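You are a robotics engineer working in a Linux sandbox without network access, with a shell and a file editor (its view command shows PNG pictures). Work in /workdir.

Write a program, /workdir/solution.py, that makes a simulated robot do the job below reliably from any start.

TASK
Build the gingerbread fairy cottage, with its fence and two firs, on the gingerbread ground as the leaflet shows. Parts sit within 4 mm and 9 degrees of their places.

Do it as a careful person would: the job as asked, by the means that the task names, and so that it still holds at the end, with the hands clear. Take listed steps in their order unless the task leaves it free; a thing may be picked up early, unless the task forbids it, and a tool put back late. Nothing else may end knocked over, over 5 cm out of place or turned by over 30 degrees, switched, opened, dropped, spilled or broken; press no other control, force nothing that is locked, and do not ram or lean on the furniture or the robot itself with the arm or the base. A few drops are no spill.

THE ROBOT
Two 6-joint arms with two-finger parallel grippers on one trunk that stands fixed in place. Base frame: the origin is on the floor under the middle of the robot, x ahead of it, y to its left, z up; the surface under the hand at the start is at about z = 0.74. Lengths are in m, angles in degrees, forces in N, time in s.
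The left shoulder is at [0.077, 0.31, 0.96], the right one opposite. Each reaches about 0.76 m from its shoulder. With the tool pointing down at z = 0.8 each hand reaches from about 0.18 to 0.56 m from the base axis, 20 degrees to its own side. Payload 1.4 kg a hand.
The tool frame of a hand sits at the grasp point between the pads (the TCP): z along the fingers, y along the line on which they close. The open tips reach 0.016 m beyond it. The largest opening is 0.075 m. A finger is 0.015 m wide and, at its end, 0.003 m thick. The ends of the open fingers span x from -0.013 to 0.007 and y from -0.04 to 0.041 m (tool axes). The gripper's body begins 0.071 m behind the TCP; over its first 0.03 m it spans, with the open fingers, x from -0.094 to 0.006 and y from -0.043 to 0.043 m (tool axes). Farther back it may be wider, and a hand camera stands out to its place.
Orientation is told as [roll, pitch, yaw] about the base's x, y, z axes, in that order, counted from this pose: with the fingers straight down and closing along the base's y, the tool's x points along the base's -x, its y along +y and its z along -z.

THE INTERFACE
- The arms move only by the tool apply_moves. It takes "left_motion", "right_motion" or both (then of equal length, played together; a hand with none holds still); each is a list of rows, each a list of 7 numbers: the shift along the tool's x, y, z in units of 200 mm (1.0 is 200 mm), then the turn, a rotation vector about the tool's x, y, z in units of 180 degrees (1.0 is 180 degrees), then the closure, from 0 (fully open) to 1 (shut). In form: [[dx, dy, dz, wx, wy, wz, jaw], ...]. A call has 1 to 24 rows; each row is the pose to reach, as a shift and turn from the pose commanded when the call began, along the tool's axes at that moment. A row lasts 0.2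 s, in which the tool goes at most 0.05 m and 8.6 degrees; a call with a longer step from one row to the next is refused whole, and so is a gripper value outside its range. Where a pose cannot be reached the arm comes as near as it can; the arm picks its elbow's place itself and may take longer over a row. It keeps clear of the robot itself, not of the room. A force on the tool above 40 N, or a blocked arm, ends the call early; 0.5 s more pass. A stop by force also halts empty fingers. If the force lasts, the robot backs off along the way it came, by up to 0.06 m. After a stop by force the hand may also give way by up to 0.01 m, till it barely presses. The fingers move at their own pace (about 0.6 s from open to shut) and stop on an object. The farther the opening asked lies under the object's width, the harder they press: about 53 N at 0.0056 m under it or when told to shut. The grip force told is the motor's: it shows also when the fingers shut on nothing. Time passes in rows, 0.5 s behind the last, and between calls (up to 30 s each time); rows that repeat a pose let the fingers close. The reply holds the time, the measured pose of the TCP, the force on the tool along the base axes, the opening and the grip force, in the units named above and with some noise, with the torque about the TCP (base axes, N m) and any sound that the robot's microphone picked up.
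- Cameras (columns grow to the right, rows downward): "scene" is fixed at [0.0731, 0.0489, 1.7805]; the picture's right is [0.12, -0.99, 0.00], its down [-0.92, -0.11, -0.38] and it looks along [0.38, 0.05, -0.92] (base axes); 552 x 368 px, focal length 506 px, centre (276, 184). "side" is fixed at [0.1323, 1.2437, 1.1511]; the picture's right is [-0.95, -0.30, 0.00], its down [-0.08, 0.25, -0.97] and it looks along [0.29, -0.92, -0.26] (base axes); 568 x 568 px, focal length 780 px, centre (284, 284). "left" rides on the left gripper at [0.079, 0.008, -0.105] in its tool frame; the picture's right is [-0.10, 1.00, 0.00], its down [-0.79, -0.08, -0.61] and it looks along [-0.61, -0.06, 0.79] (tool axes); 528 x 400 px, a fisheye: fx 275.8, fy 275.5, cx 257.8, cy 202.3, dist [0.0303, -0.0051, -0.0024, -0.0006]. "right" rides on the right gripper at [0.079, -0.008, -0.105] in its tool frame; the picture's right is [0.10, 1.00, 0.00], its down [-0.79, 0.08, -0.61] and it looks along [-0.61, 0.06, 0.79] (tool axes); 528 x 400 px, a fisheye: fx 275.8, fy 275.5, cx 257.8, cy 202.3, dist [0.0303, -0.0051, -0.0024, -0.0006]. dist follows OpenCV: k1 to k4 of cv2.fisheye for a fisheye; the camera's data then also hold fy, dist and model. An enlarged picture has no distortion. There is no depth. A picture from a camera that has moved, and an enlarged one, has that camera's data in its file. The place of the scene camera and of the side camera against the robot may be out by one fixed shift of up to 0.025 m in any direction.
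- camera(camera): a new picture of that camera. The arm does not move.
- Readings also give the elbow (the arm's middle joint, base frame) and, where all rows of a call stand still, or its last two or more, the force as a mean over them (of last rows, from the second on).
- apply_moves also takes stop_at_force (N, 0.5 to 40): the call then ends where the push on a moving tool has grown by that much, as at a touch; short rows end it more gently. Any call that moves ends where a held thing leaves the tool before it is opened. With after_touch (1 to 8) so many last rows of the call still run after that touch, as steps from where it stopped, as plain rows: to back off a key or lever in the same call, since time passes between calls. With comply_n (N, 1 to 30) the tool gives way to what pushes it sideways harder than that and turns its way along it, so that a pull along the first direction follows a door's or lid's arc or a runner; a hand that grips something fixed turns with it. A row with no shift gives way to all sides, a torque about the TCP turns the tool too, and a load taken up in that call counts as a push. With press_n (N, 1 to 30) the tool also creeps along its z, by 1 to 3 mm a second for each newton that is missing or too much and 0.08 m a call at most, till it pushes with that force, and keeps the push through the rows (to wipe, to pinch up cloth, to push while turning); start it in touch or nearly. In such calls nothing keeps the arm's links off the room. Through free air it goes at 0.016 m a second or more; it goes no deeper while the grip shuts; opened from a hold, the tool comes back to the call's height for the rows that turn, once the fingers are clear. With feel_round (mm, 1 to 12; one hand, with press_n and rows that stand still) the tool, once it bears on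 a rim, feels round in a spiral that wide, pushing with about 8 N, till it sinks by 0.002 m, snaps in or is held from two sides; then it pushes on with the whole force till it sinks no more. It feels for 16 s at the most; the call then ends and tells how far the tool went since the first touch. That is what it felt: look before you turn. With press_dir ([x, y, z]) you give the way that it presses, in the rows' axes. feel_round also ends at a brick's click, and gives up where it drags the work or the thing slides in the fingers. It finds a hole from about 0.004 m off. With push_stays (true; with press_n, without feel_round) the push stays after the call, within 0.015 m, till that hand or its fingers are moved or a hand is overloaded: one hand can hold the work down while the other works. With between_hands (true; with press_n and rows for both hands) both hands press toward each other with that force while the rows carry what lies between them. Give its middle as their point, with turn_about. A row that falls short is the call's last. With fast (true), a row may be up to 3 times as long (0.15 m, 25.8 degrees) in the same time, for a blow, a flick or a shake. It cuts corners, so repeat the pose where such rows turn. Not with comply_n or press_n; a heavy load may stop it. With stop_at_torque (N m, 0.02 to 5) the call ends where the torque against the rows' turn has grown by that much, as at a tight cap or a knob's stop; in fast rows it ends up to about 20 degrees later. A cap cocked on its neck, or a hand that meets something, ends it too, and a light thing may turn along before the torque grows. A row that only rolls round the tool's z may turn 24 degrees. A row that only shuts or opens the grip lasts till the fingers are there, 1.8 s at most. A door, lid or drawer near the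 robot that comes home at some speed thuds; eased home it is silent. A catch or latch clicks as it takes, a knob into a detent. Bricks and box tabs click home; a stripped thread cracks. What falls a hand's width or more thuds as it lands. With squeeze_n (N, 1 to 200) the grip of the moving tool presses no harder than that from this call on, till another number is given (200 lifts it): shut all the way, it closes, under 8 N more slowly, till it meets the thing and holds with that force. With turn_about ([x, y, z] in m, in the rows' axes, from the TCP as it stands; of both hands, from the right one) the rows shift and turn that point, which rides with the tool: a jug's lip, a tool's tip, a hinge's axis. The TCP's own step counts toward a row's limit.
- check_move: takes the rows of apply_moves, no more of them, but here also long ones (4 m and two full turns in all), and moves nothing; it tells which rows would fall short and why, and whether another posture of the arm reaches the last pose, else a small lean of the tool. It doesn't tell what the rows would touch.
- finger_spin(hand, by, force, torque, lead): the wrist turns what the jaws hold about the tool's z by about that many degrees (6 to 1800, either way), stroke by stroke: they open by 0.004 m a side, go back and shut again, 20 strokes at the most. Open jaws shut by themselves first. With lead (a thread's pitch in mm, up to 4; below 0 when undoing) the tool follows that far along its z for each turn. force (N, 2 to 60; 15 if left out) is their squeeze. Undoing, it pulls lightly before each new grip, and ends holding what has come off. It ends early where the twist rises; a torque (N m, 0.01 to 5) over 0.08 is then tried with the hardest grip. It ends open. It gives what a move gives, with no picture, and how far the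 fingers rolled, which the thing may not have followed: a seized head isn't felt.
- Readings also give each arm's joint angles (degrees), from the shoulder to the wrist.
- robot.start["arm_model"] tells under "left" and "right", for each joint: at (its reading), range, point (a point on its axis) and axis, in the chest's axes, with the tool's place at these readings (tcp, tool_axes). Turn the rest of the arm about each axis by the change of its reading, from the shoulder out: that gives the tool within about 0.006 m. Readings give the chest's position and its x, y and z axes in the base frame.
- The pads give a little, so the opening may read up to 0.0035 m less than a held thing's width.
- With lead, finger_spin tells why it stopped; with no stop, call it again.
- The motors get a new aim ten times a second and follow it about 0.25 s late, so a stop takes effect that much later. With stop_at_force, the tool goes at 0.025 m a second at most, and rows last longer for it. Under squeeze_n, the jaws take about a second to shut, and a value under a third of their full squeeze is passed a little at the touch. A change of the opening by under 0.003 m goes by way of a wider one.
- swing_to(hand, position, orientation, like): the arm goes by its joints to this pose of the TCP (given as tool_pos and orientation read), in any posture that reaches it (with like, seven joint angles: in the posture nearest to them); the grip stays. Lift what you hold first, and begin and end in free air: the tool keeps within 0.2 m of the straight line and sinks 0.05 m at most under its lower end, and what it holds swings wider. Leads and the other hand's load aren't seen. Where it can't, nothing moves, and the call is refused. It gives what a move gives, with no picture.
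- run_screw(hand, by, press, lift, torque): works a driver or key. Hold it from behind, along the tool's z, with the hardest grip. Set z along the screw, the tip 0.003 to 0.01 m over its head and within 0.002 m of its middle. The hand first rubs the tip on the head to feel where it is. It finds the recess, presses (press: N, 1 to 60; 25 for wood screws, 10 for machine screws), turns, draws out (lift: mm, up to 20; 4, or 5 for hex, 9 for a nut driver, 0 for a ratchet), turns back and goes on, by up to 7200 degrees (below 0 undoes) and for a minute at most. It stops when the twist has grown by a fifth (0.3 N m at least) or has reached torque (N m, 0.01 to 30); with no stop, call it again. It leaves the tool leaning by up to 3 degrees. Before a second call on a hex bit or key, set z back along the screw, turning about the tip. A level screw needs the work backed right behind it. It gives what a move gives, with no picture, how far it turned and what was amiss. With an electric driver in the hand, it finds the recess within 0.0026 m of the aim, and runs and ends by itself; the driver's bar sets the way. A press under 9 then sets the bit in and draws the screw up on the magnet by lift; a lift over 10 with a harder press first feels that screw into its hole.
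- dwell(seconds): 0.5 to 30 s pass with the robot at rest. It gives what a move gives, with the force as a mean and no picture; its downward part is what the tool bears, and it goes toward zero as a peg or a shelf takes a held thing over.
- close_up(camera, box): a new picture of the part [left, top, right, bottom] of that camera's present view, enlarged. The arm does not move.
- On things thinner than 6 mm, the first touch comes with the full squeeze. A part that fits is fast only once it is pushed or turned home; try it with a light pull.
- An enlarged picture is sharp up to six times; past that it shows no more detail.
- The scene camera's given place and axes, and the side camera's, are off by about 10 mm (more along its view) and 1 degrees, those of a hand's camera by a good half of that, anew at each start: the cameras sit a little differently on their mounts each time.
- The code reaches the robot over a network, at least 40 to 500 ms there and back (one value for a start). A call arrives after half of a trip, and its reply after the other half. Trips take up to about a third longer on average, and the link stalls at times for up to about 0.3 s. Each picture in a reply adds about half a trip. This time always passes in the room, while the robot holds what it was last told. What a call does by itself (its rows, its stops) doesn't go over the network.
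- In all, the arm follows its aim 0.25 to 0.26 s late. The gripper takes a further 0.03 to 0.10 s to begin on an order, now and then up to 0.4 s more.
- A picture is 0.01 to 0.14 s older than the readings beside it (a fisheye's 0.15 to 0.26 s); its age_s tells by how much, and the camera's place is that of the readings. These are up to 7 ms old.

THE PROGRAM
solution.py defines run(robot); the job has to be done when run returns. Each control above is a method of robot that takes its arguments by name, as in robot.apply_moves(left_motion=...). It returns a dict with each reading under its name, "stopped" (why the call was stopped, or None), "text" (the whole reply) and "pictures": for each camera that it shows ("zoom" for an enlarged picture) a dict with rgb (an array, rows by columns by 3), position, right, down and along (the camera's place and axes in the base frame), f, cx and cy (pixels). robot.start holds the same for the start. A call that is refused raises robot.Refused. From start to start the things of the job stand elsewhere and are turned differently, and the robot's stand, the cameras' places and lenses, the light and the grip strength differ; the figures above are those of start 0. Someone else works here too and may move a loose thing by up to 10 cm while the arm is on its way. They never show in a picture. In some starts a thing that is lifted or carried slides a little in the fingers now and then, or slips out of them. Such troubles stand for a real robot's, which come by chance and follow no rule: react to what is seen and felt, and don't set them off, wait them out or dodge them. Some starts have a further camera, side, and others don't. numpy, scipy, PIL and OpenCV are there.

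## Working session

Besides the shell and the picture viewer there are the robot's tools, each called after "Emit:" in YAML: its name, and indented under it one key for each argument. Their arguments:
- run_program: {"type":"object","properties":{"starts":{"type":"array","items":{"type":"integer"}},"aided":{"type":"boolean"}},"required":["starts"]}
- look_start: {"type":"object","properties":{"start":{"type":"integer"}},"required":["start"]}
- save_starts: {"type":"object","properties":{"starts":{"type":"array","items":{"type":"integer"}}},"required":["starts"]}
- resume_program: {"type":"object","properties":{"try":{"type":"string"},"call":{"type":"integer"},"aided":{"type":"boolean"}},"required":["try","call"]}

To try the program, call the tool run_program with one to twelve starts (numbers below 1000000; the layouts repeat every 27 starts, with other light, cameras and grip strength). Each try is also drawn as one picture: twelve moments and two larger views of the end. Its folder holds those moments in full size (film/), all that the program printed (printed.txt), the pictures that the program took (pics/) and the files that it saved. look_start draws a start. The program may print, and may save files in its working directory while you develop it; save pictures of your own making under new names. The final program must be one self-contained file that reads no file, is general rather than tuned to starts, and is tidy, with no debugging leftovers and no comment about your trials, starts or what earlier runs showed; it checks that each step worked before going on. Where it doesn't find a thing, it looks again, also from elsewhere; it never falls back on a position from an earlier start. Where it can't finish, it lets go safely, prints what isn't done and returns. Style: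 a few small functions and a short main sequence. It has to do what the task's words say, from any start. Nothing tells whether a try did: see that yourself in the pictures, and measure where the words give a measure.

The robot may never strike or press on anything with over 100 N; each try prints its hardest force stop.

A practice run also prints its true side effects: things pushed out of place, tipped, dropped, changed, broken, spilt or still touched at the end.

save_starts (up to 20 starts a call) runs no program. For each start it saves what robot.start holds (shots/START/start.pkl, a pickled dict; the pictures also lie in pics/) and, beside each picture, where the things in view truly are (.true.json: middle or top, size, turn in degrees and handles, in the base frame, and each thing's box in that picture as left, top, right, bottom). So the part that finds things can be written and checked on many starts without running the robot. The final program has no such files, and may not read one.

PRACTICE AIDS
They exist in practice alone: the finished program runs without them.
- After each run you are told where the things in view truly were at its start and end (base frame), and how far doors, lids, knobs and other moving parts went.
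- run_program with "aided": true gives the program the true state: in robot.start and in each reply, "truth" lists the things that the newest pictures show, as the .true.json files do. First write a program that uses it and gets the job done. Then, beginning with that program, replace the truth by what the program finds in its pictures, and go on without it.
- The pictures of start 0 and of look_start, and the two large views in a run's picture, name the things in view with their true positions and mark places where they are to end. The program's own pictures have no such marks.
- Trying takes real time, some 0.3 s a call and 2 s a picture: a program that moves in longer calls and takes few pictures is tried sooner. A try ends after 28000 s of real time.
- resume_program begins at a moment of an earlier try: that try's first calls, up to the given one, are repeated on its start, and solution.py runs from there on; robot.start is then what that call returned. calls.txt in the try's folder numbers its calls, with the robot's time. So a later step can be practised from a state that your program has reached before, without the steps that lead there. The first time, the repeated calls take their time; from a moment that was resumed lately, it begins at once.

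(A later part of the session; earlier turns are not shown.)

```bash
cd /workdir; wc -l src/*.py; ls
```

```text
   91 src/10_geometry.py
  144 src/20_shapes.py
   43 src/25_parts.py
  231 src/30_vision.py
  214 src/40_arm.py
  167 src/50_room.py
  109 src/60_look.py
  158 src/65_find.py
  186 src/70_grips.py
  447 src/80_work.py
 1790 total
build.sh
dev
lg
ls_truth.py
main.py
mk.sh
mont.py
pics
runs
shots
solution.py
src
start0
v
```

```bash
cd /workdir; cat src/70_grips.py
```

```text
# ---------------------------------------------------------------- choosing grips

HOVER = 13  # how far a part waits over the first thing that it will meet
ROUND_ABOUT = {0: 4, -13: 4, 13: 4, -25: 1.5, 25: 1.5}  # leans round the roll, and how far past its axis the fingers then reach


class Grip:
    """A pose of the tool on a shape, with the width held there and how awkward it is.

    Before it grips and after it lets go, the hand has the given opening and stands back along its fingers.
    """

    def __init__(self, shape, T, width, cost=0.0):
        self.T, self.width, self.cost = T, width, cost
        self.opening = min(round(width) + 12, WIDEST)
        x, y, z = put(inv(T), shape.cloud).T
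        self.back = 26 - z[(np.abs(x) < 12) & (np.abs(y) < self.opening / 2 + 5)].min(initial=-6)
        self.away = T @ shift(z=-self.back)


def twins(shape, place):
    """A place, and the same with the part turned about."""
    both = [place, place @ spin(Z if shape is ROOF else Y, 180)]
    return [T @ spin(Z, angle) for T in both for angle in ROUND_ABOUT] if shape is ROLL else both


def crowds(shape):
    """For each way in which a shape is built in: the obstacles that stand close by then, in the shape's frame."""
    items = [item for step in LEAFLET for item in step]
    for k, (other, place, _) in enumerate(items):
        for twin in twins(shape, place) if other is shape and shape in (WALL, DOOR, POINT) else ():
            points = put(inv(twin), np.concatenate([put(T, built.cloud) for built, T, _ in items[:k]]))
            yield lifted(points[(shape.distance(points) < 45) & (points[:, 1] > 25)], 0)


def face_grips(shape):
    """Fingers on both faces of a plate: for each direction the best few, and the best that fit among its neighbours.

    They cost more than grips on the edges, for they dent the plate.
    """
    body, found, neighbours = shape.prisms[0], [], list(crowds(shape))[:2]
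    x, y = (grid(np.arange(-72, 73, 3), np.arange(-66, 67, 3)) + shape.middle[:2]).T
    for angle in range(-180, 180, 30) if shape is ROOF else (-120, -105, -90, -75, -60, *range(-48, 49, 8), 60, 75, 90, 105, 120):
        poses = pose(np.c_[x, y, 0 * x]) @ spin(Z, angle) @ spin(X, 90) @ shift(z=-8)
        cover = (body.rim(put(poses, grid((-6, -3, 0, 3, 6), (0,), (1, 5, 9, 13)))) < -0.5).mean(1)
        poses, cover = poses[cover > 0.6], cover[cover > 0.6]
        behind_tips = np.arange(0, 120, 2)
        depth = ((body.rim(put(poses, grid((0,), (0,), 16 - behind_tips))) < 0) * behind_tips).max(1)
        aside = np.abs(put(inv(poses), shape.middle[None])[:, 0, 0])
        cost = (1 if shape is ROOF else (angle / 50) ** 2) + aside / 25 + 4 * (1 - cover) + np.abs(depth - 22) / 12
        order = np.argsort(cost)
        order = order[depth[order] < 45]
        for flipped in poses, poses @ spin(Z, 180):
            free = order[keeps_off(hand(7), flipped[order], lifted(thin(shape.cloud, 120), 0)) > -0.1]
            chosen = []
            for k in free:
                if len(chosen) < 3 and all(norm((poses[k] - poses[j])[:3, 3]) > 15 for j in chosen):
                    chosen.append(k)
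            for crowd in neighbours if len(free) and abs(angle) < 70 else ():
                space = keeps_off(hand(19), flipped[free], crowd)
                chosen += [free[np.argmin(cost[free] + 10 / np.maximum(space, 0.1))]] * int(space.max() > 3)
            found += [Grip(shape, flipped[k], 7, cost[k] + 4) for k in set(chosen)]
    return found


def crosswise_grips(shape, centre, width, depth, leans, cost, corner=5):
    """Fingers that close along y of the centre, come down its z and reach depth beyond it with their lower corner."""
    poses = {lean: spin(Y, lean) @ DOWN @ shift(z=depth - 16 - corner * abs(np.tan(np.radians(lean)))) for lean in leans}
    return [Grip(shape, centre @ spin(Z, flip) @ T, width, cost + (lean / 35) ** 2) for lean, T in poses.items() for flip in (0, 180)]


@functools.cache
def grips(shape):
    """All ways to hold a shape."""
    if shape is ROLL:
        return [grip for along in (-40, -20, 0, 20, 40) for angle, depth in ROUND_ABOUT.items() for grip in crosswise_grips(
            shape, shift(z=along) @ spin(Z, angle) @ spin(X, -90) @ spin(Z, 90), 13, depth, range(-45, 46, 15),
            abs(along) / 25 + (angle / 12) ** 2)]
    found = face_grips(shape)
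    if shape is ROOF:
        return found + [grip for heading in range(0, 180, 15) for grip in crosswise_grips(
            shape, shift(z=11) @ spin(Z, heading), 18, 5.5, (-35, -24, -12, 0, 12, 24, 35), abs(np.sin(np.radians(heading))))]
    for x, y, heading, width in shape.spans:
        for face in 0, 180:
            found += crosswise_grips(shape, shift(x, y) @ spin(X, face) @ spin(Z, heading + 90), width, 2.5, range(-30, 31, 15), 2)
    for y, width in shape.necks:
        found += crosswise_grips(shape, shift(y=y) @ spin(X, -90) @ spin(Z, 90), width, 6, range(-45, 46, 9), 0, corner=0)
    return found


class Hold:
    """An arm with a grip, and what follows: a place to put the part in, or the hold that takes it over."""

    def __init__(self, arm, grip, cost, then=None):
        self.arm, self.grip, self.cost, self.then = arm, grip, cost, then


def strain(q):
    """How awkward joint angles are; a posture that will not do counts a hundred."""
    slack = np.minimum(ease(q), 80 - np.abs(q[..., 4] - 90))
    return np.where(slack > 3, 8 / np.maximum(slack, 3), 100)


def holds(room, part, T, move, ways):
    """The holds that can take or leave a part at the pose T, and move it from there by that shift."""
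    obstacles, points, found = room.things(but=[part]), put(T, part.shape.cloud), []
    lowest = points[:, 2].min() + (15 if np.ptp(points[:, 2]) > 45 and part.shape is not ROOF else 0)
    for opening in sorted({grip.opening for grip in ways}):
        alike = [grip for grip in ways if grip.opening == opening]
        tool, away = T @ [grip.T for grip in alike], T @ [grip.away for grip in alike]
        too_low = put(tool, hand(opening).tips)[..., 2].min(1) < lowest - 2
        for arm in room.arms:
            q = arm.solve(np.stack([tool, away, pose(move / 2) @ tool, pose(move) @ tool], 1))
            effort = strain(q).max(1) + 100 * too_low
            chosen = np.nonzero(effort < 100)[0]
            if len(chosen):
                spaces = room.clearance(arm, q[chosen].reshape(-1, 6), obstacles, hand(opening)).reshape(-1, 4).min(1)
                found += [Hold(arm, alike[k], effort[k] + 10 / space, T) for k, space in zip(chosen, spaces) if space > 2]
    return found


def cheapest(found, part):
    """The best of the holds, with a little chance so that one which fails is not tried for ever."""
    if not found:
        raise Trouble(f"no hand can get at the {part.shape.name}")
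    return min(found, key=lambda hold: hold.cost + hold.grip.cost + 0.7 * RANDOM.random())


def takeover(grip, goal, least=5):
    """What it costs to hand a part over from a grip to the goal's, or None where the hands would come too near."""
    between = inv(grip.T) @ goal.grip.T
    space = hand(grip.opening).distance(put(between, hand(goal.grip.opening).cloud)).min()
    return 4 + between[2, 2] + 12 / space if space > least else None


def headroom(room, part):
    """How far a part has to be raised to come free."""
    heights = np.arange(5, 100, 5)
    space = keeps_off(part.shape, pose(np.outer(heights, Z)) @ part.T, room.things(but=[part]))
    if part.built and space.min() < -2.5:
        raise Trouble(f"another part rests on the {part.shape.name}")
    return max(35, heights[space < 3].max(initial=0) + 10)


def pickups(room, part):
    return holds(room, part, part.T, headroom(room, part) * Z, grips(part.shape))


def plan(room, part, whim=0):
    """The first of the holds that bring a part to its place, or None. whim adds chance to the choice."""
    holder, plans = room.holder(part), []
    own = [holder.grip] if holder else []
    starts = {(hold.arm, hold.grip): hold.cost for hold in ([Hold(holder, own[0], 0)] if holder else pickups(room, part))}
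    ways = grips(part.shape) + own
    goals = [hold for twin in twins(part.shape, part.place)
             for hold in holds(room, part, room.ground.T @ twin, (part.entry + HOVER) * Z, ways)]
    for swaps in range(3):
        for goal in goals:
            goal.cost += goal.grip.cost + whim * RANDOM.random()
        plans += [(goal.cost + starts[goal.arm, goal.grip], goal) for goal in goals if (goal.arm, goal.grip) in starts]
        if swaps == 2 or not starts or any(cost < 14 + 12 * swaps for cost, _ in plans):
            return min(plans, key=lambda item: item[0], default=(0, None))[1]
        best = {(goal.arm, goal.grip): goal for goal in sorted(goals, key=lambda goal: -goal.cost) if goal.grip not in own}
        takers, goals = sorted(best.values(), key=lambda goal: goal.cost), []
        for arm in room.arms:
            others = [goal for goal in takers if goal.arm is not arm]
            for grip in ways:
                choice = others[:10] + thin(others[10:], 60 if (arm, grip) in starts else 12)
                options = [(cost + goal.cost, k) for k, goal in enumerate(choice) if (cost := takeover(grip, goal))]
                if options:
                    goals.append(Hold(arm, grip, min(options)[0], choice[min(options)[1]]))


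def perch(room, part):
    """A free place of a fir, where one arm can stand a small part and the other can take it on to its own place, or None."""
    host, taken = {DOOR: FORK, FORK: FORK, POINT: POINT}.get(part.shape), [other.place for other in room.parts if other.built or other is part]
    ways, standing, before = [], copy.copy(part), part.place
    for place in (place for step in LEAFLET for shape, place, _ in step if shape is host):
        if not any(place is other for other in taken):
            standing.T, part.place = room.ground.T @ place, place
            legs = plan(room, part), plan(room, standing)
            ways += [(legs[0].cost + legs[1].cost, place)] if all(legs) else []
    part.place = before
    return min((way for way in ways if way[0] < 24), key=lambda way: way[0], default=(0, None))[1]
```

```bash
cd /workdir; cat src/80_work.py
```

```text
# ---------------------------------------------------------------- handling the parts

def let_go(room, arm, grip):
    """Opens the fingers a little for the part to settle between them, then as far as there is room, and draws them back."""
    arm.load = None
    arm.play([arm.q])
    away = arm.T @ shift(z=-grip.back - 3)
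    obstacles = np.r_[room.things(), room.limbs(room.other(arm))]
    roomy = [wide for wide in (28, 38, 50) if keeps_off(hand(wide), np.array([arm.T, away]), obstacles).min() > 6]
    arm.jaws(max(arm.opening, min(grip.width + 4, WIDEST)), rows=4)
    arm.jaws(max([grip.opening] + roomy))
    arm.slide(away, pace=0.25, rest=1)


def approach(room, arm, grip, part, views, within=np.eye(4)):
    """Brings the open hand to a part, looks once more and puts the fingers round it. Gives the tool's pose on the part."""
    expected = part.T @ within @ grip.T
    arm.opening = grip.opening
    room.travel(arm, arm.solve(part.T @ within @ grip.away), rest=1)
    if not measure(room, [part], views + [snap(room, arm, part.centre, part.shape.radius + 15)]):
        raise Trouble(f"the {part.shape.name} is no longer where it was")
    goal, trim = part.T @ within @ grip.T, np.zeros(6)
    if norm(gap(expected, goal) * (1, 1, 1, 1.5, 1.5, 1.5)) > 18:
        raise Trouble(f"the {part.shape.name} has moved")
    arm.slide(goal @ shift(z=-grip.back))
    try:
        arm.slide(goal @ shift(z=-12), pace=0.25)
        for _ in range(3):
            passed, miss = arm.stroke(goal @ shift(z=-10), goal, 1.5, trim)
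            if passed > -1.5 and norm(gap(goal, arm.T)[:2]) < 2:
                break
            trim += 0.8 * miss
        if passed < -3.5:
            raise Trouble(f"something is in the way of the fingers at the {part.shape.name}")
    except Trouble:
        arm.slide(goal @ shift(z=-grip.back), pace=0.25)
        raise
    return grip.T @ nudge(gap(goal, arm.T) * (1, 0, 1, 0, 1, 0))


def grasp(room, hold, part, views):
    arm, grip = hold.arm, hold.grip
    held = approach(room, arm, grip, part, views)
    arm.clasp()
    part.squash = np.maximum(part.squash, np.eye(3)[np.abs(held[:3, 1]).argmax()] * max(1.8 / grip.width, 0.04))
    if not max(grip.width * 0.9 - 4, 2.5) < arm.width < grip.width + 3:
        let_go(room, arm, grip)
        raise Trouble(f"the fingers missed the {part.shape.name}")
    arm.load, arm.grasp, part.built = part, held, False


def pick(room, hold, part, views):
    arm, rise = hold.arm, headroom(room, part)
    room.park(room.other(arm))
    grasp(room, hold, part, views)
    arm.slide(shift(z=rise) @ arm.tool(arm.aim), pace=0.25)


def meeting(room, giver, hold):
    """A posture of the giver in which the other arm can take the part over, and its weight does not twist the grip."""
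    part, taker = giver.load, hold.arm
    turns = Rotation.random(30000, RANDOM.integers(1000)).as_rotvec(degrees=True)
    middles = RANDOM.uniform((260, -120, 880), (500, 160, 1020), (30000, 3))
    poses = pose(middles, turns) @ pose(-part.shape.middle)
    q = np.array([[arm.solve(poses @ grip.T), arm.solve(poses @ grip.away)] for arm, grip in ((giver, giver.grip), (taker, hold.grip))])
    tool = poses @ giver.grasp
    lever = np.cross(middles - tool[:, :3, 3], tool[:, :3, 1])[:, 2]
    cost = strain(q).max(1).sum(0) + rows_between(giver.q, q[0, 0]) / 20 + rows_between(taker.q, q[1, 0]) / 40 + abs(lever) / 20
    obstacles = room.things(but=[part])
    for k in np.argsort(cost)[:40]:
        between = norm(giver.balls(q[0, 0, k])[:, None] - taker.balls(q[1, 0, k])).min()
        space = min(room.clearance(giver, q[0, :, k], obstacles).min(), room.clearance(taker, q[1, :, k], obstacles).min())
        if cost[k] < 100 and between > 120 and space > 25:
            return q[0, 0, k]
    raise Trouble("the hands find no place to meet")


def hand_over(room, giver, hold):
    part, taker = giver.load, hold.arm
    room.park(taker)
    room.travel(giver, meeting(room, giver, hold), rest=1)
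    views = [snap(room, giver, part.centre, part.shape.radius + 15)]
    if not examine(room, taker, [part], views, least=2):
        raise Trouble(f"the {part.shape.name} cannot be made out in the hand")
    if not takeover(giver.grip, hold, least=1):
        raise Trouble(f"the {part.shape.name} has shifted in the hand")
    grasp(room, hold, part, views)
    let_go(room, giver, giver.grip)


def set_down(room, arm, pull=0 * Z):
    """Lays what a hand holds on the table, as flat as the grip allows, clear of all things and of a pull on the ground."""
    part, count = arm.load, 20000
    lying = UPRIGHT @ spin(Z, RANDOM.uniform(0, 360, count)) if part.shape is ROLL else spin(X, RANDOM.choice((0, 180), count))
    tilts = RANDOM.normal(size=(count, 3)) * RANDOM.choice((0, 15, 45), (count, 1))
    poses = pose(RANDOM.uniform((290, -330, 0), (520, 600, 0), (count, 3)), tilts) @ spin(Z, RANDOM.uniform(0, 360, count))
    poses = poses @ lying @ pose(-part.shape.middle)
    heights = -put(poses, thin(part.shape.cloud, 80))[..., 2].min(1)
    poses[:, 2, 3] += TABLE + 3 + heights
    q = arm.solve(np.stack([poses @ arm.grasp, poses @ arm.grip.away, shift(z=50) @ poses @ arm.grasp], 1))
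    cost = strain(q).max(1) + heights / 2 + rows_between(arm.q, q[:, 0]) / 10
    obstacles = room.things(but=[part])
    lawns = pose(np.outer((0, 0.5, 1), pull)) @ room.ground.T
    taken = np.r_[obstacles[:, :2], put(lawns, GROUND.cloud).reshape(-1, 3)[:, :2]][::5]
    for k in np.argsort(cost)[:np.sum(cost < 100)]:
        free = norm(taken - put(poses[k], part.shape.middle[None])[0, :2]).min() > part.shape.radius + 35
        if free and room.clearance(arm, q[k], obstacles, hand(arm.grip.opening)).min() > 3:
            room.travel(arm, q[k, 2])
            arm.slide(poses[k] @ arm.grasp, pace=0.25, rest=1)
            return let_go(room, arm, arm.grip)
    raise Trouble(f"no free spot for the {part.shape.name}")


# ---------------------------------------------------------------- bringing things within reach

def tow(room, riders, ways, pull, views):
    """Pulls things over the table, with a finger that is put in or behind the first of them."""
    hold = cheapest(holds(room, riders[0], riders[0].T, pull, ways), riders[0])
    arm = hold.arm
    room.park(room.other(arm))
    approach(room, arm, hold.grip, riders[0], views)
    start, end = arm.T, pose(pull) @ arm.T
    try:
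        for _ in range(4):
            arm.slide(pose((end - arm.T)[:3, 3] * (1, 1, 0)) @ arm.tool(arm.aim), pace=0.1, rest=2)
            if (end - arm.T)[:3, 3] @ unit(pull) < 8:
                break
    finally:
        for part in riders:
            room.found(part, pose((arm.T - start)[:3, 3] * (1, 1, 0)) @ part.T)
        arm.play([arm.q] * 2)
        arm.slide(arm.T @ shift(z=-hold.grip.back), pace=0.25)


def draw_rack_near(room, part):
    """Pulls the rack in which a part stands a little nearer, by the foremost plate in it."""
    racked = [other for other in room.known() if other.T[2, 1] > 0.95 and other.shape is not ROLL and not other.built]
    riders = sorted((other for other in racked if norm(other.centre - part.centre) < 180), key=lambda other: other.centre[0])
    if part not in riders or part.centre[0] < 500:
        raise Trouble(f"no hand can bring the {part.shape.name} to its place")
    views, normal = locate(room, riders[0]), riders[0].T[:3, 2] * (1, 1, 0)
    tow(room, riders, [grip for grip in grips(riders[0].shape) if grip.width == 7], -50 * np.sign(normal[0]) * normal, views)


def hooks(way):
    """Grips on the ground with one finger in a slot and the other in the air, to pull it along the way (its own axes)."""
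    found = []
    for x, y, *halves in RINGS:
        slot, half = shift(x, y, -8) @ spin(Z, 90 * np.argmax(halves)), max(halves) - 17
        lengthwise = way @ slot[:3, 0]
        for spot in np.linspace(-half, half, 5) if abs(lengthwise) < 0.45 else [half * np.sign(lengthwise)]:
            pin = slot @ shift(spot)
            cost = abs(np.cross(pin[:3, 3], way)[2]) / 15 - pin[:3, 3] @ way / 40
            for flip, side, lean in grid((0, 180), (1, -1), (-15, 0, 15)):
                T = pin @ spin(Z, flip) @ spin(Y, lean) @ DOWN @ spin(X, 14 * side) @ shift(0, -side * 38, -16)
                found.append(Grip(GROUND, T, WIDEST, cost + abs(lean) / 15 - 3 * T[:3, 2] @ way))
    return found


def berth(room, pull, parts):
    """How far the parts keep from the ground while it is shifted."""
    points = np.concatenate([put(part.T, thin(part.shape.cloud, 60)) for part in parts])
    local = put(inv(pose(np.outer(np.linspace(0.1, 1, 10), pull)) @ room.ground.T), points)
    return box_distance(local[..., :2], (-160, -110), (160, 110)).min()


def in_way(room, pull):
    return [part for part in room.parts if part.shape in (ROOF, ROLL) and pull.any() and berth(room, pull, [part]) < 10]


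def rehearse(room, grounds):
    """How hard the job would be with the ground at each of the poses: the fewer holds will do for a part, the harder."""
    trial, costs, built = copy.copy(room), np.zeros(len(grounds)), np.zeros((0, 4))
    trial.leaflet = room.leaflet[:0]
    for k, part in enumerate(room.parts):
        trial.parts = room.parts[k:]
        starts = {(hold.arm, hold.grip) for hold in pickups(trial, part)}
        free = [(twin, [grip for grip in grips(part.shape) if keeps_off(hand(grip.opening), twin @ [grip.T, grip.away], built).min() > 2])
                for twin in twins(part.shape, part.place)]
        trial.parts, built = [], np.r_[built, lifted(put(part.place, part.shape.cloud), 0)]
        for n, ground in enumerate(grounds):
            goals = [hold for twin, ways in free for hold in holds(trial, part, ground @ twin, (part.entry + HOVER) * Z, ways)]
            costs[n] += 10 / (0.3 + len(goals)) + 5 / (0.5 + sum((goal.arm, goal.grip) in starts for goal in goals))
    return costs


def best_pull(room):
    """The shift of the ground that makes the job easiest, as far as the racks allow; none if it gains little."""
    racked = [part for part in room.parts if part.shape not in (ROOF, ROLL)]
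    pulls = grid(range(335, 460, 30), range(-10, 111, 30), (room.ground.T[2, 3],)) - room.ground.T[:3, 3]
    least = min(22, berth(room, 0 * Z, racked) - 2)
    pulls = np.array([0 * Z] + [pull for pull in pulls if norm(pull) > 25 and berth(room, pull, racked) > least])
    effort = [2 * pull.any() + norm(pull) / 100 + 1.5 * len(in_way(room, pull)) for pull in pulls]
    return pulls[np.argmin(rehearse(room, pose(pulls) @ room.ground.T) + effort)]


def draw_ground(room, pull):
    """Shifts the ground, after laying aside what is in its way."""
    for part in in_way(room, pull):
        views = locate(room, part)
        pick(room, cheapest(pickups(room, part), part), part, views)
        set_down(room, room.holder(part), pull)
    views = locate_ground(room)
    tow(room, [room.ground], hooks(unit(pull) @ room.ground.T[:3, :3]), pull, views)
    locate_ground(room)


def bring_near(room):
    """Pulls the racks and the ground nearer, where the hands could not reach all over them."""
    for _ in range(5):
        try:
            for arm in room.arms:
                if arm.load:
                    set_down(room, arm)
            for part in room.parts:
                if part.shape not in (ROOF, ROLL) and not pickups(room, part):
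                    draw_rack_near(room, part)
            pull = best_pull(room)
            if not pull.any():
                return
            draw_ground(room, pull)
        except Trouble as trouble:
            print(f"{trouble}; trying again")


# ---------------------------------------------------------------- putting the parts in

def twin_of(room, part, T):
    """Of a part's place and its twin, the one that is nearer to the pose T."""
    return min(twins(part.shape, part.place), key=lambda twin: norm(gap(room.ground.T @ twin, T)[3:]))


def offset(room, part, point):
    """How a point of the part lies off its place, and how the part is turned, in the place's axes."""
    off = gap(room.ground.T @ twin_of(room, part, part.T) @ pose(point), part.T @ pose(point))
    off[5] *= part.shape is not ROLL
    return off


def seated(room, part):
    """Whether a part sits well within the limits. A plate cannot be far out along its slot, nor too deep in it."""
    off = offset(room, part, part.shape.middle)
    if part.shape not in (ROOF, ROLL):
        off[:2] *= 0.5, 1 if off[1] > 0 else 0.5
    elif part.shape is ROLL and room.holder(part):
        off[:2] *= 1, 0.3
    return norm(off[:3]) < 3 and norm(off[3:]) < 5


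def leaning(room, part):
    """Whether a plate has its foot down in its slot, however it leans."""
    off = offset(room, part, (0, 6, 0))
    return part.shape not in (ROOF, ROLL) and norm(off[:3] * (0.5, 1, 0.7)) < 3.5 and norm(off[4:]) < 5 and abs(off[3]) < 30


def start_in(arm, part, goal, aside, trim):
    """Dabs a plate lightly at the mouth of its slot, and tells if it went in.

    A tab goes with one corner first, well inside the slot, and is then drawn to the slot's end.
    """
    mouth = shift(z=part.entry) @ goal @ shift(z=aside)
    first = mouth
    if part.place[2, 3] < 0:
        foot = part.shape.prisms[0].loops[0]
        half = foot[foot[:, 1] == 0, 0].max()
        first = mouth @ shift(half - 1.5) @ spin(Z, -min(np.degrees(2.2 / half), 3.5)) @ shift(-half)
    arm.slide(shift(z=10) @ first @ arm.grasp)
    _, miss = arm.stroke(shift(z=9) @ first @ arm.grasp, first @ arm.grasp, 4, trim)
    trim += 0.6 * miss
    if first is not mouth:
        steps = nudge(np.array([(3.5, -4, 0, 0, 0, 0), (3.5, -4.5, 0, 0, 0, 0), (3, -5.5, 0, 0, 0, 0)]))
        arm.play(arm.solve(first @ steps @ arm.grasp) + trim)
    return (first - part.T)[2, 3] > 2.5


def push_home(arm, part, goal, trim):
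    """Lowers a plate in stages, with a little circling that grows where it sticks. Tells if it got down."""
    height, sway = part.entry - 5, 1.2
    while sway < 5:
        heights = np.linspace(height, max(height - 14, -4), 9)[1:]
        turn = np.arange(8) * np.pi / 2.5
        circling = np.c_[np.cos(turn), np.sin(turn), np.zeros(8)] * sway * np.linspace(1.5, 0, 8)[:, None].clip(0, 1)
        arm.play(arm.solve(goal @ pose(circling[:, [0, 2, 1]] + np.outer(heights, Y)) @ arm.grasp) + trim)
        over = (part.T - goal)[2, 3]
        if heights[-1] == -4 and over < 2:
            return True
        height, sway = (height, sway + 1.8) if over > heights[-1] + 5.9 else (heights[-1], sway)
    return False


def lay_on(arm, part, goal, trim):
    """Lowers a roof into its hooks, or the roll to just over the ridge, where the fingers would meet the roofs."""
    end = shift(z=3 * (part.shape is ROLL)) @ goal @ arm.grasp
    arm.slide(shift(z=part.entry) @ end)
    for _ in range(4):
        passed, miss = arm.stroke(shift(z=part.entry - 1) @ end, end, 2, trim)
        if norm((arm.T - end)[:2, 3]) < 1.5:
            break
        trim += 0.6 * miss
    return passed > -2.5


def watch(room, arm, part, wanted=lambda: True):
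    """Measures a part and the ground with both cameras."""
    observer, radius = room.other(arm), part.shape.radius + 46
    target = (part.centre + put(room.ground.T @ part.place, part.shape.middle[None])[0]) / 2
    return examine(room, observer, [part, room.ground], [snap(room, each, target, radius) for each in (observer, arm)], 2, wanted)


def insert(room, arm, part, place):
    """Puts the held part into a place, which is told in the ground's frame, while the other hand watches."""
    observer, trim = room.other(arm), np.zeros(6)
    room.park(observer)
    hover = shift(z=part.entry + HOVER) @ room.ground.T @ place @ arm.grasp
    room.travel(arm, arm.solve(hover))
    arm.bound = np.array([hover, room.ground.T @ place @ arm.grasp, room.ground.T @ place @ arm.grip.away])
    try:
        target = put(room.ground.T @ place, part.shape.middle[None])[0] + (0, 0, part.entry / 2)
        vantage(room, observer, [part, room.ground], target, part.shape.radius + 46, [(arm.T @ arm.mount)[:3, 3]])
        for aside in 0, 0, 0.8, -0.8, 0, 1.5, -1.5:
            if not watch(room, arm, part):
                raise Trouble(f"the {part.shape.name} cannot be made out over its place")
            goal = room.ground.T @ place
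            try:
                if part.shape in (ROOF, ROLL):
                    down = lay_on(arm, part, goal, trim)
                else:
                    down = start_in(arm, part, goal, aside, trim) and push_home(arm, part, goal, trim)
                if down and watch(room, arm, part, lambda: seated(room, part)):
                    let_go(room, arm, arm.grip)
                    return watch(room, arm, part, lambda: seated(room, part))
            finally:
                if arm.load:
                    arm.slide(shift(z=(hover - arm.tool(arm.aim))[2, 3]) @ arm.tool(arm.aim), pace=0.25, rest=2)
    finally:
        arm.bound = arm.bound[:0]
    raise Trouble(f"the {part.shape.name} does not go in")


def straighten(room, part, views):
    """Sets a leaning plate upright, with fingers that close round it but do not grip it."""
    place = twin_of(room, part, part.T)
    ways = [Grip(part.shape, grip.T, width, grip.cost + 30 / width - grip.T[1, 3] / 15)
            for grip in grips(part.shape) if grip.width == 7 for width in (20, 38, 60)]
    hold = cheapest(holds(room, Part(part.shape), room.ground.T @ place, 0 * Z, ways), part)
    room.park(room.other(hold.arm))
    approach(room, hold.arm, hold.grip, room.ground, views, within=place)
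    for opening in np.linspace(hold.grip.opening, 9.5, 4)[1:]:
        hold.arm.jaws(opening, rows=2)
    part.T = room.ground.T @ place
    let_go(room, hold.arm, Grip(part.shape, hold.grip.T, 7))


def stop_over(room, part, spare):
    """Stands a part in a spare place for a while."""
    place, part.place = part.place, spare
    try:
        build(room, part, attempts=3)
    finally:
        part.place, part.built = place, False


def carry_in(room, part, views, whim):
    """Takes a part up, hands it over as need be and puts it in, or else makes that possible. Tells if it sits."""
    hold = plan(room, part, whim)
    spare = perch(room, part) if hold is None or hold.cost > 20 else None
    if spare is not None:
        return stop_over(room, part, spare)
    if hold is None:
        return set_down(room, room.holder(part)) if room.holder(part) else draw_rack_near(room, part)
    if not room.holder(part):
        pick(room, hold, part, views)
    while isinstance(hold.then, Hold):
        hand_over(room, hold.arm, hold.then)
        hold = hold.then
    return insert(room, hold.arm, part, twin_of(room, part, hold.then))


def build(room, part, attempts=10):
    """Brings a part into its place from wherever it is, and tries again where a step does not work."""
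    for attempt in range(attempts):
        try:
            if attempt:
                locate_ground(room)
            held = room.holder(part)
            views = [] if held else locate(room, part)
            if not held and not seated(room, part) and leaning(room, part):
                straighten(room, part, views)
            elif not held and seated(room, part) or carry_in(room, part, views, whim=min(attempt, 3)):
                part.built = True
                return
        except Trouble as trouble:
            print(f"{trouble}; trying again")
    raise Trouble(f"the {part.shape.name} could not be put in")


# ---------------------------------------------------------------- the job

def secure(room, parts):
    """Checks parts that are built in and mends them. One that cannot be mended but is still in stays as it is."""
    for part in parts:
        try:
            build(room, part, attempts=4)
        except Trouble:
            if not part.built:
                raise
            print(f"The {part.shape.name} may not sit well.")


def allot(room):
    """Gives each part its place. Of like parts the nearest goes first, to the place that is farthest from its arm."""
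    for shape in dict.fromkeys(part.shape for part in room.parts):
        like = [part for part in room.parts if part.shape is shape]
        shoulder = (60, 300 * room.free_arm(like[0].centre[1]).side)
        places = sorted((item[1:] for step in LEAFLET for item in step if item[0] is shape),
                        key=lambda item: -norm((room.ground.T @ item[0])[:2, 3] - shoulder))
        for part, T, (place, entry) in zip(like, sorted((part.T for part in like), key=lambda T: T[0, 3]), places):
            part.T, part.place, part.entry = T, place, entry


def assemble(room):
    """Builds the parts in, in the leaflet's order. Those that a part will touch are checked before it, and all at the end."""
    for part in room.parts:
        secure(room, [other for other in room.parts if other.built and other.shape is not WALL and
                      part.shape.distance(put(inv(part.place) @ other.place, other.shape.cloud)).min() < 3])
        build(room, part)
    secure(room, [part for part in room.parts if part.shape is not WALL])


def run(robot):
    room = Room(robot)
    try:
        for arm in room.arms:
            arm.anchor()
            room.park(arm)
        learn_arms(room, glimpse(robot))
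        survey(room)
        allot(room)
        bring_near(room)
        assemble(room)
    except Trouble as trouble:
        print(f"Stopped because {trouble}. Not built in:", ", ".join(part.shape.name for part in room.parts if not part.built))
    for arm in room.arms:
        with contextlib.suppress(Trouble):
            if arm.load:
                set_down(room, arm)
            room.park(arm)
```

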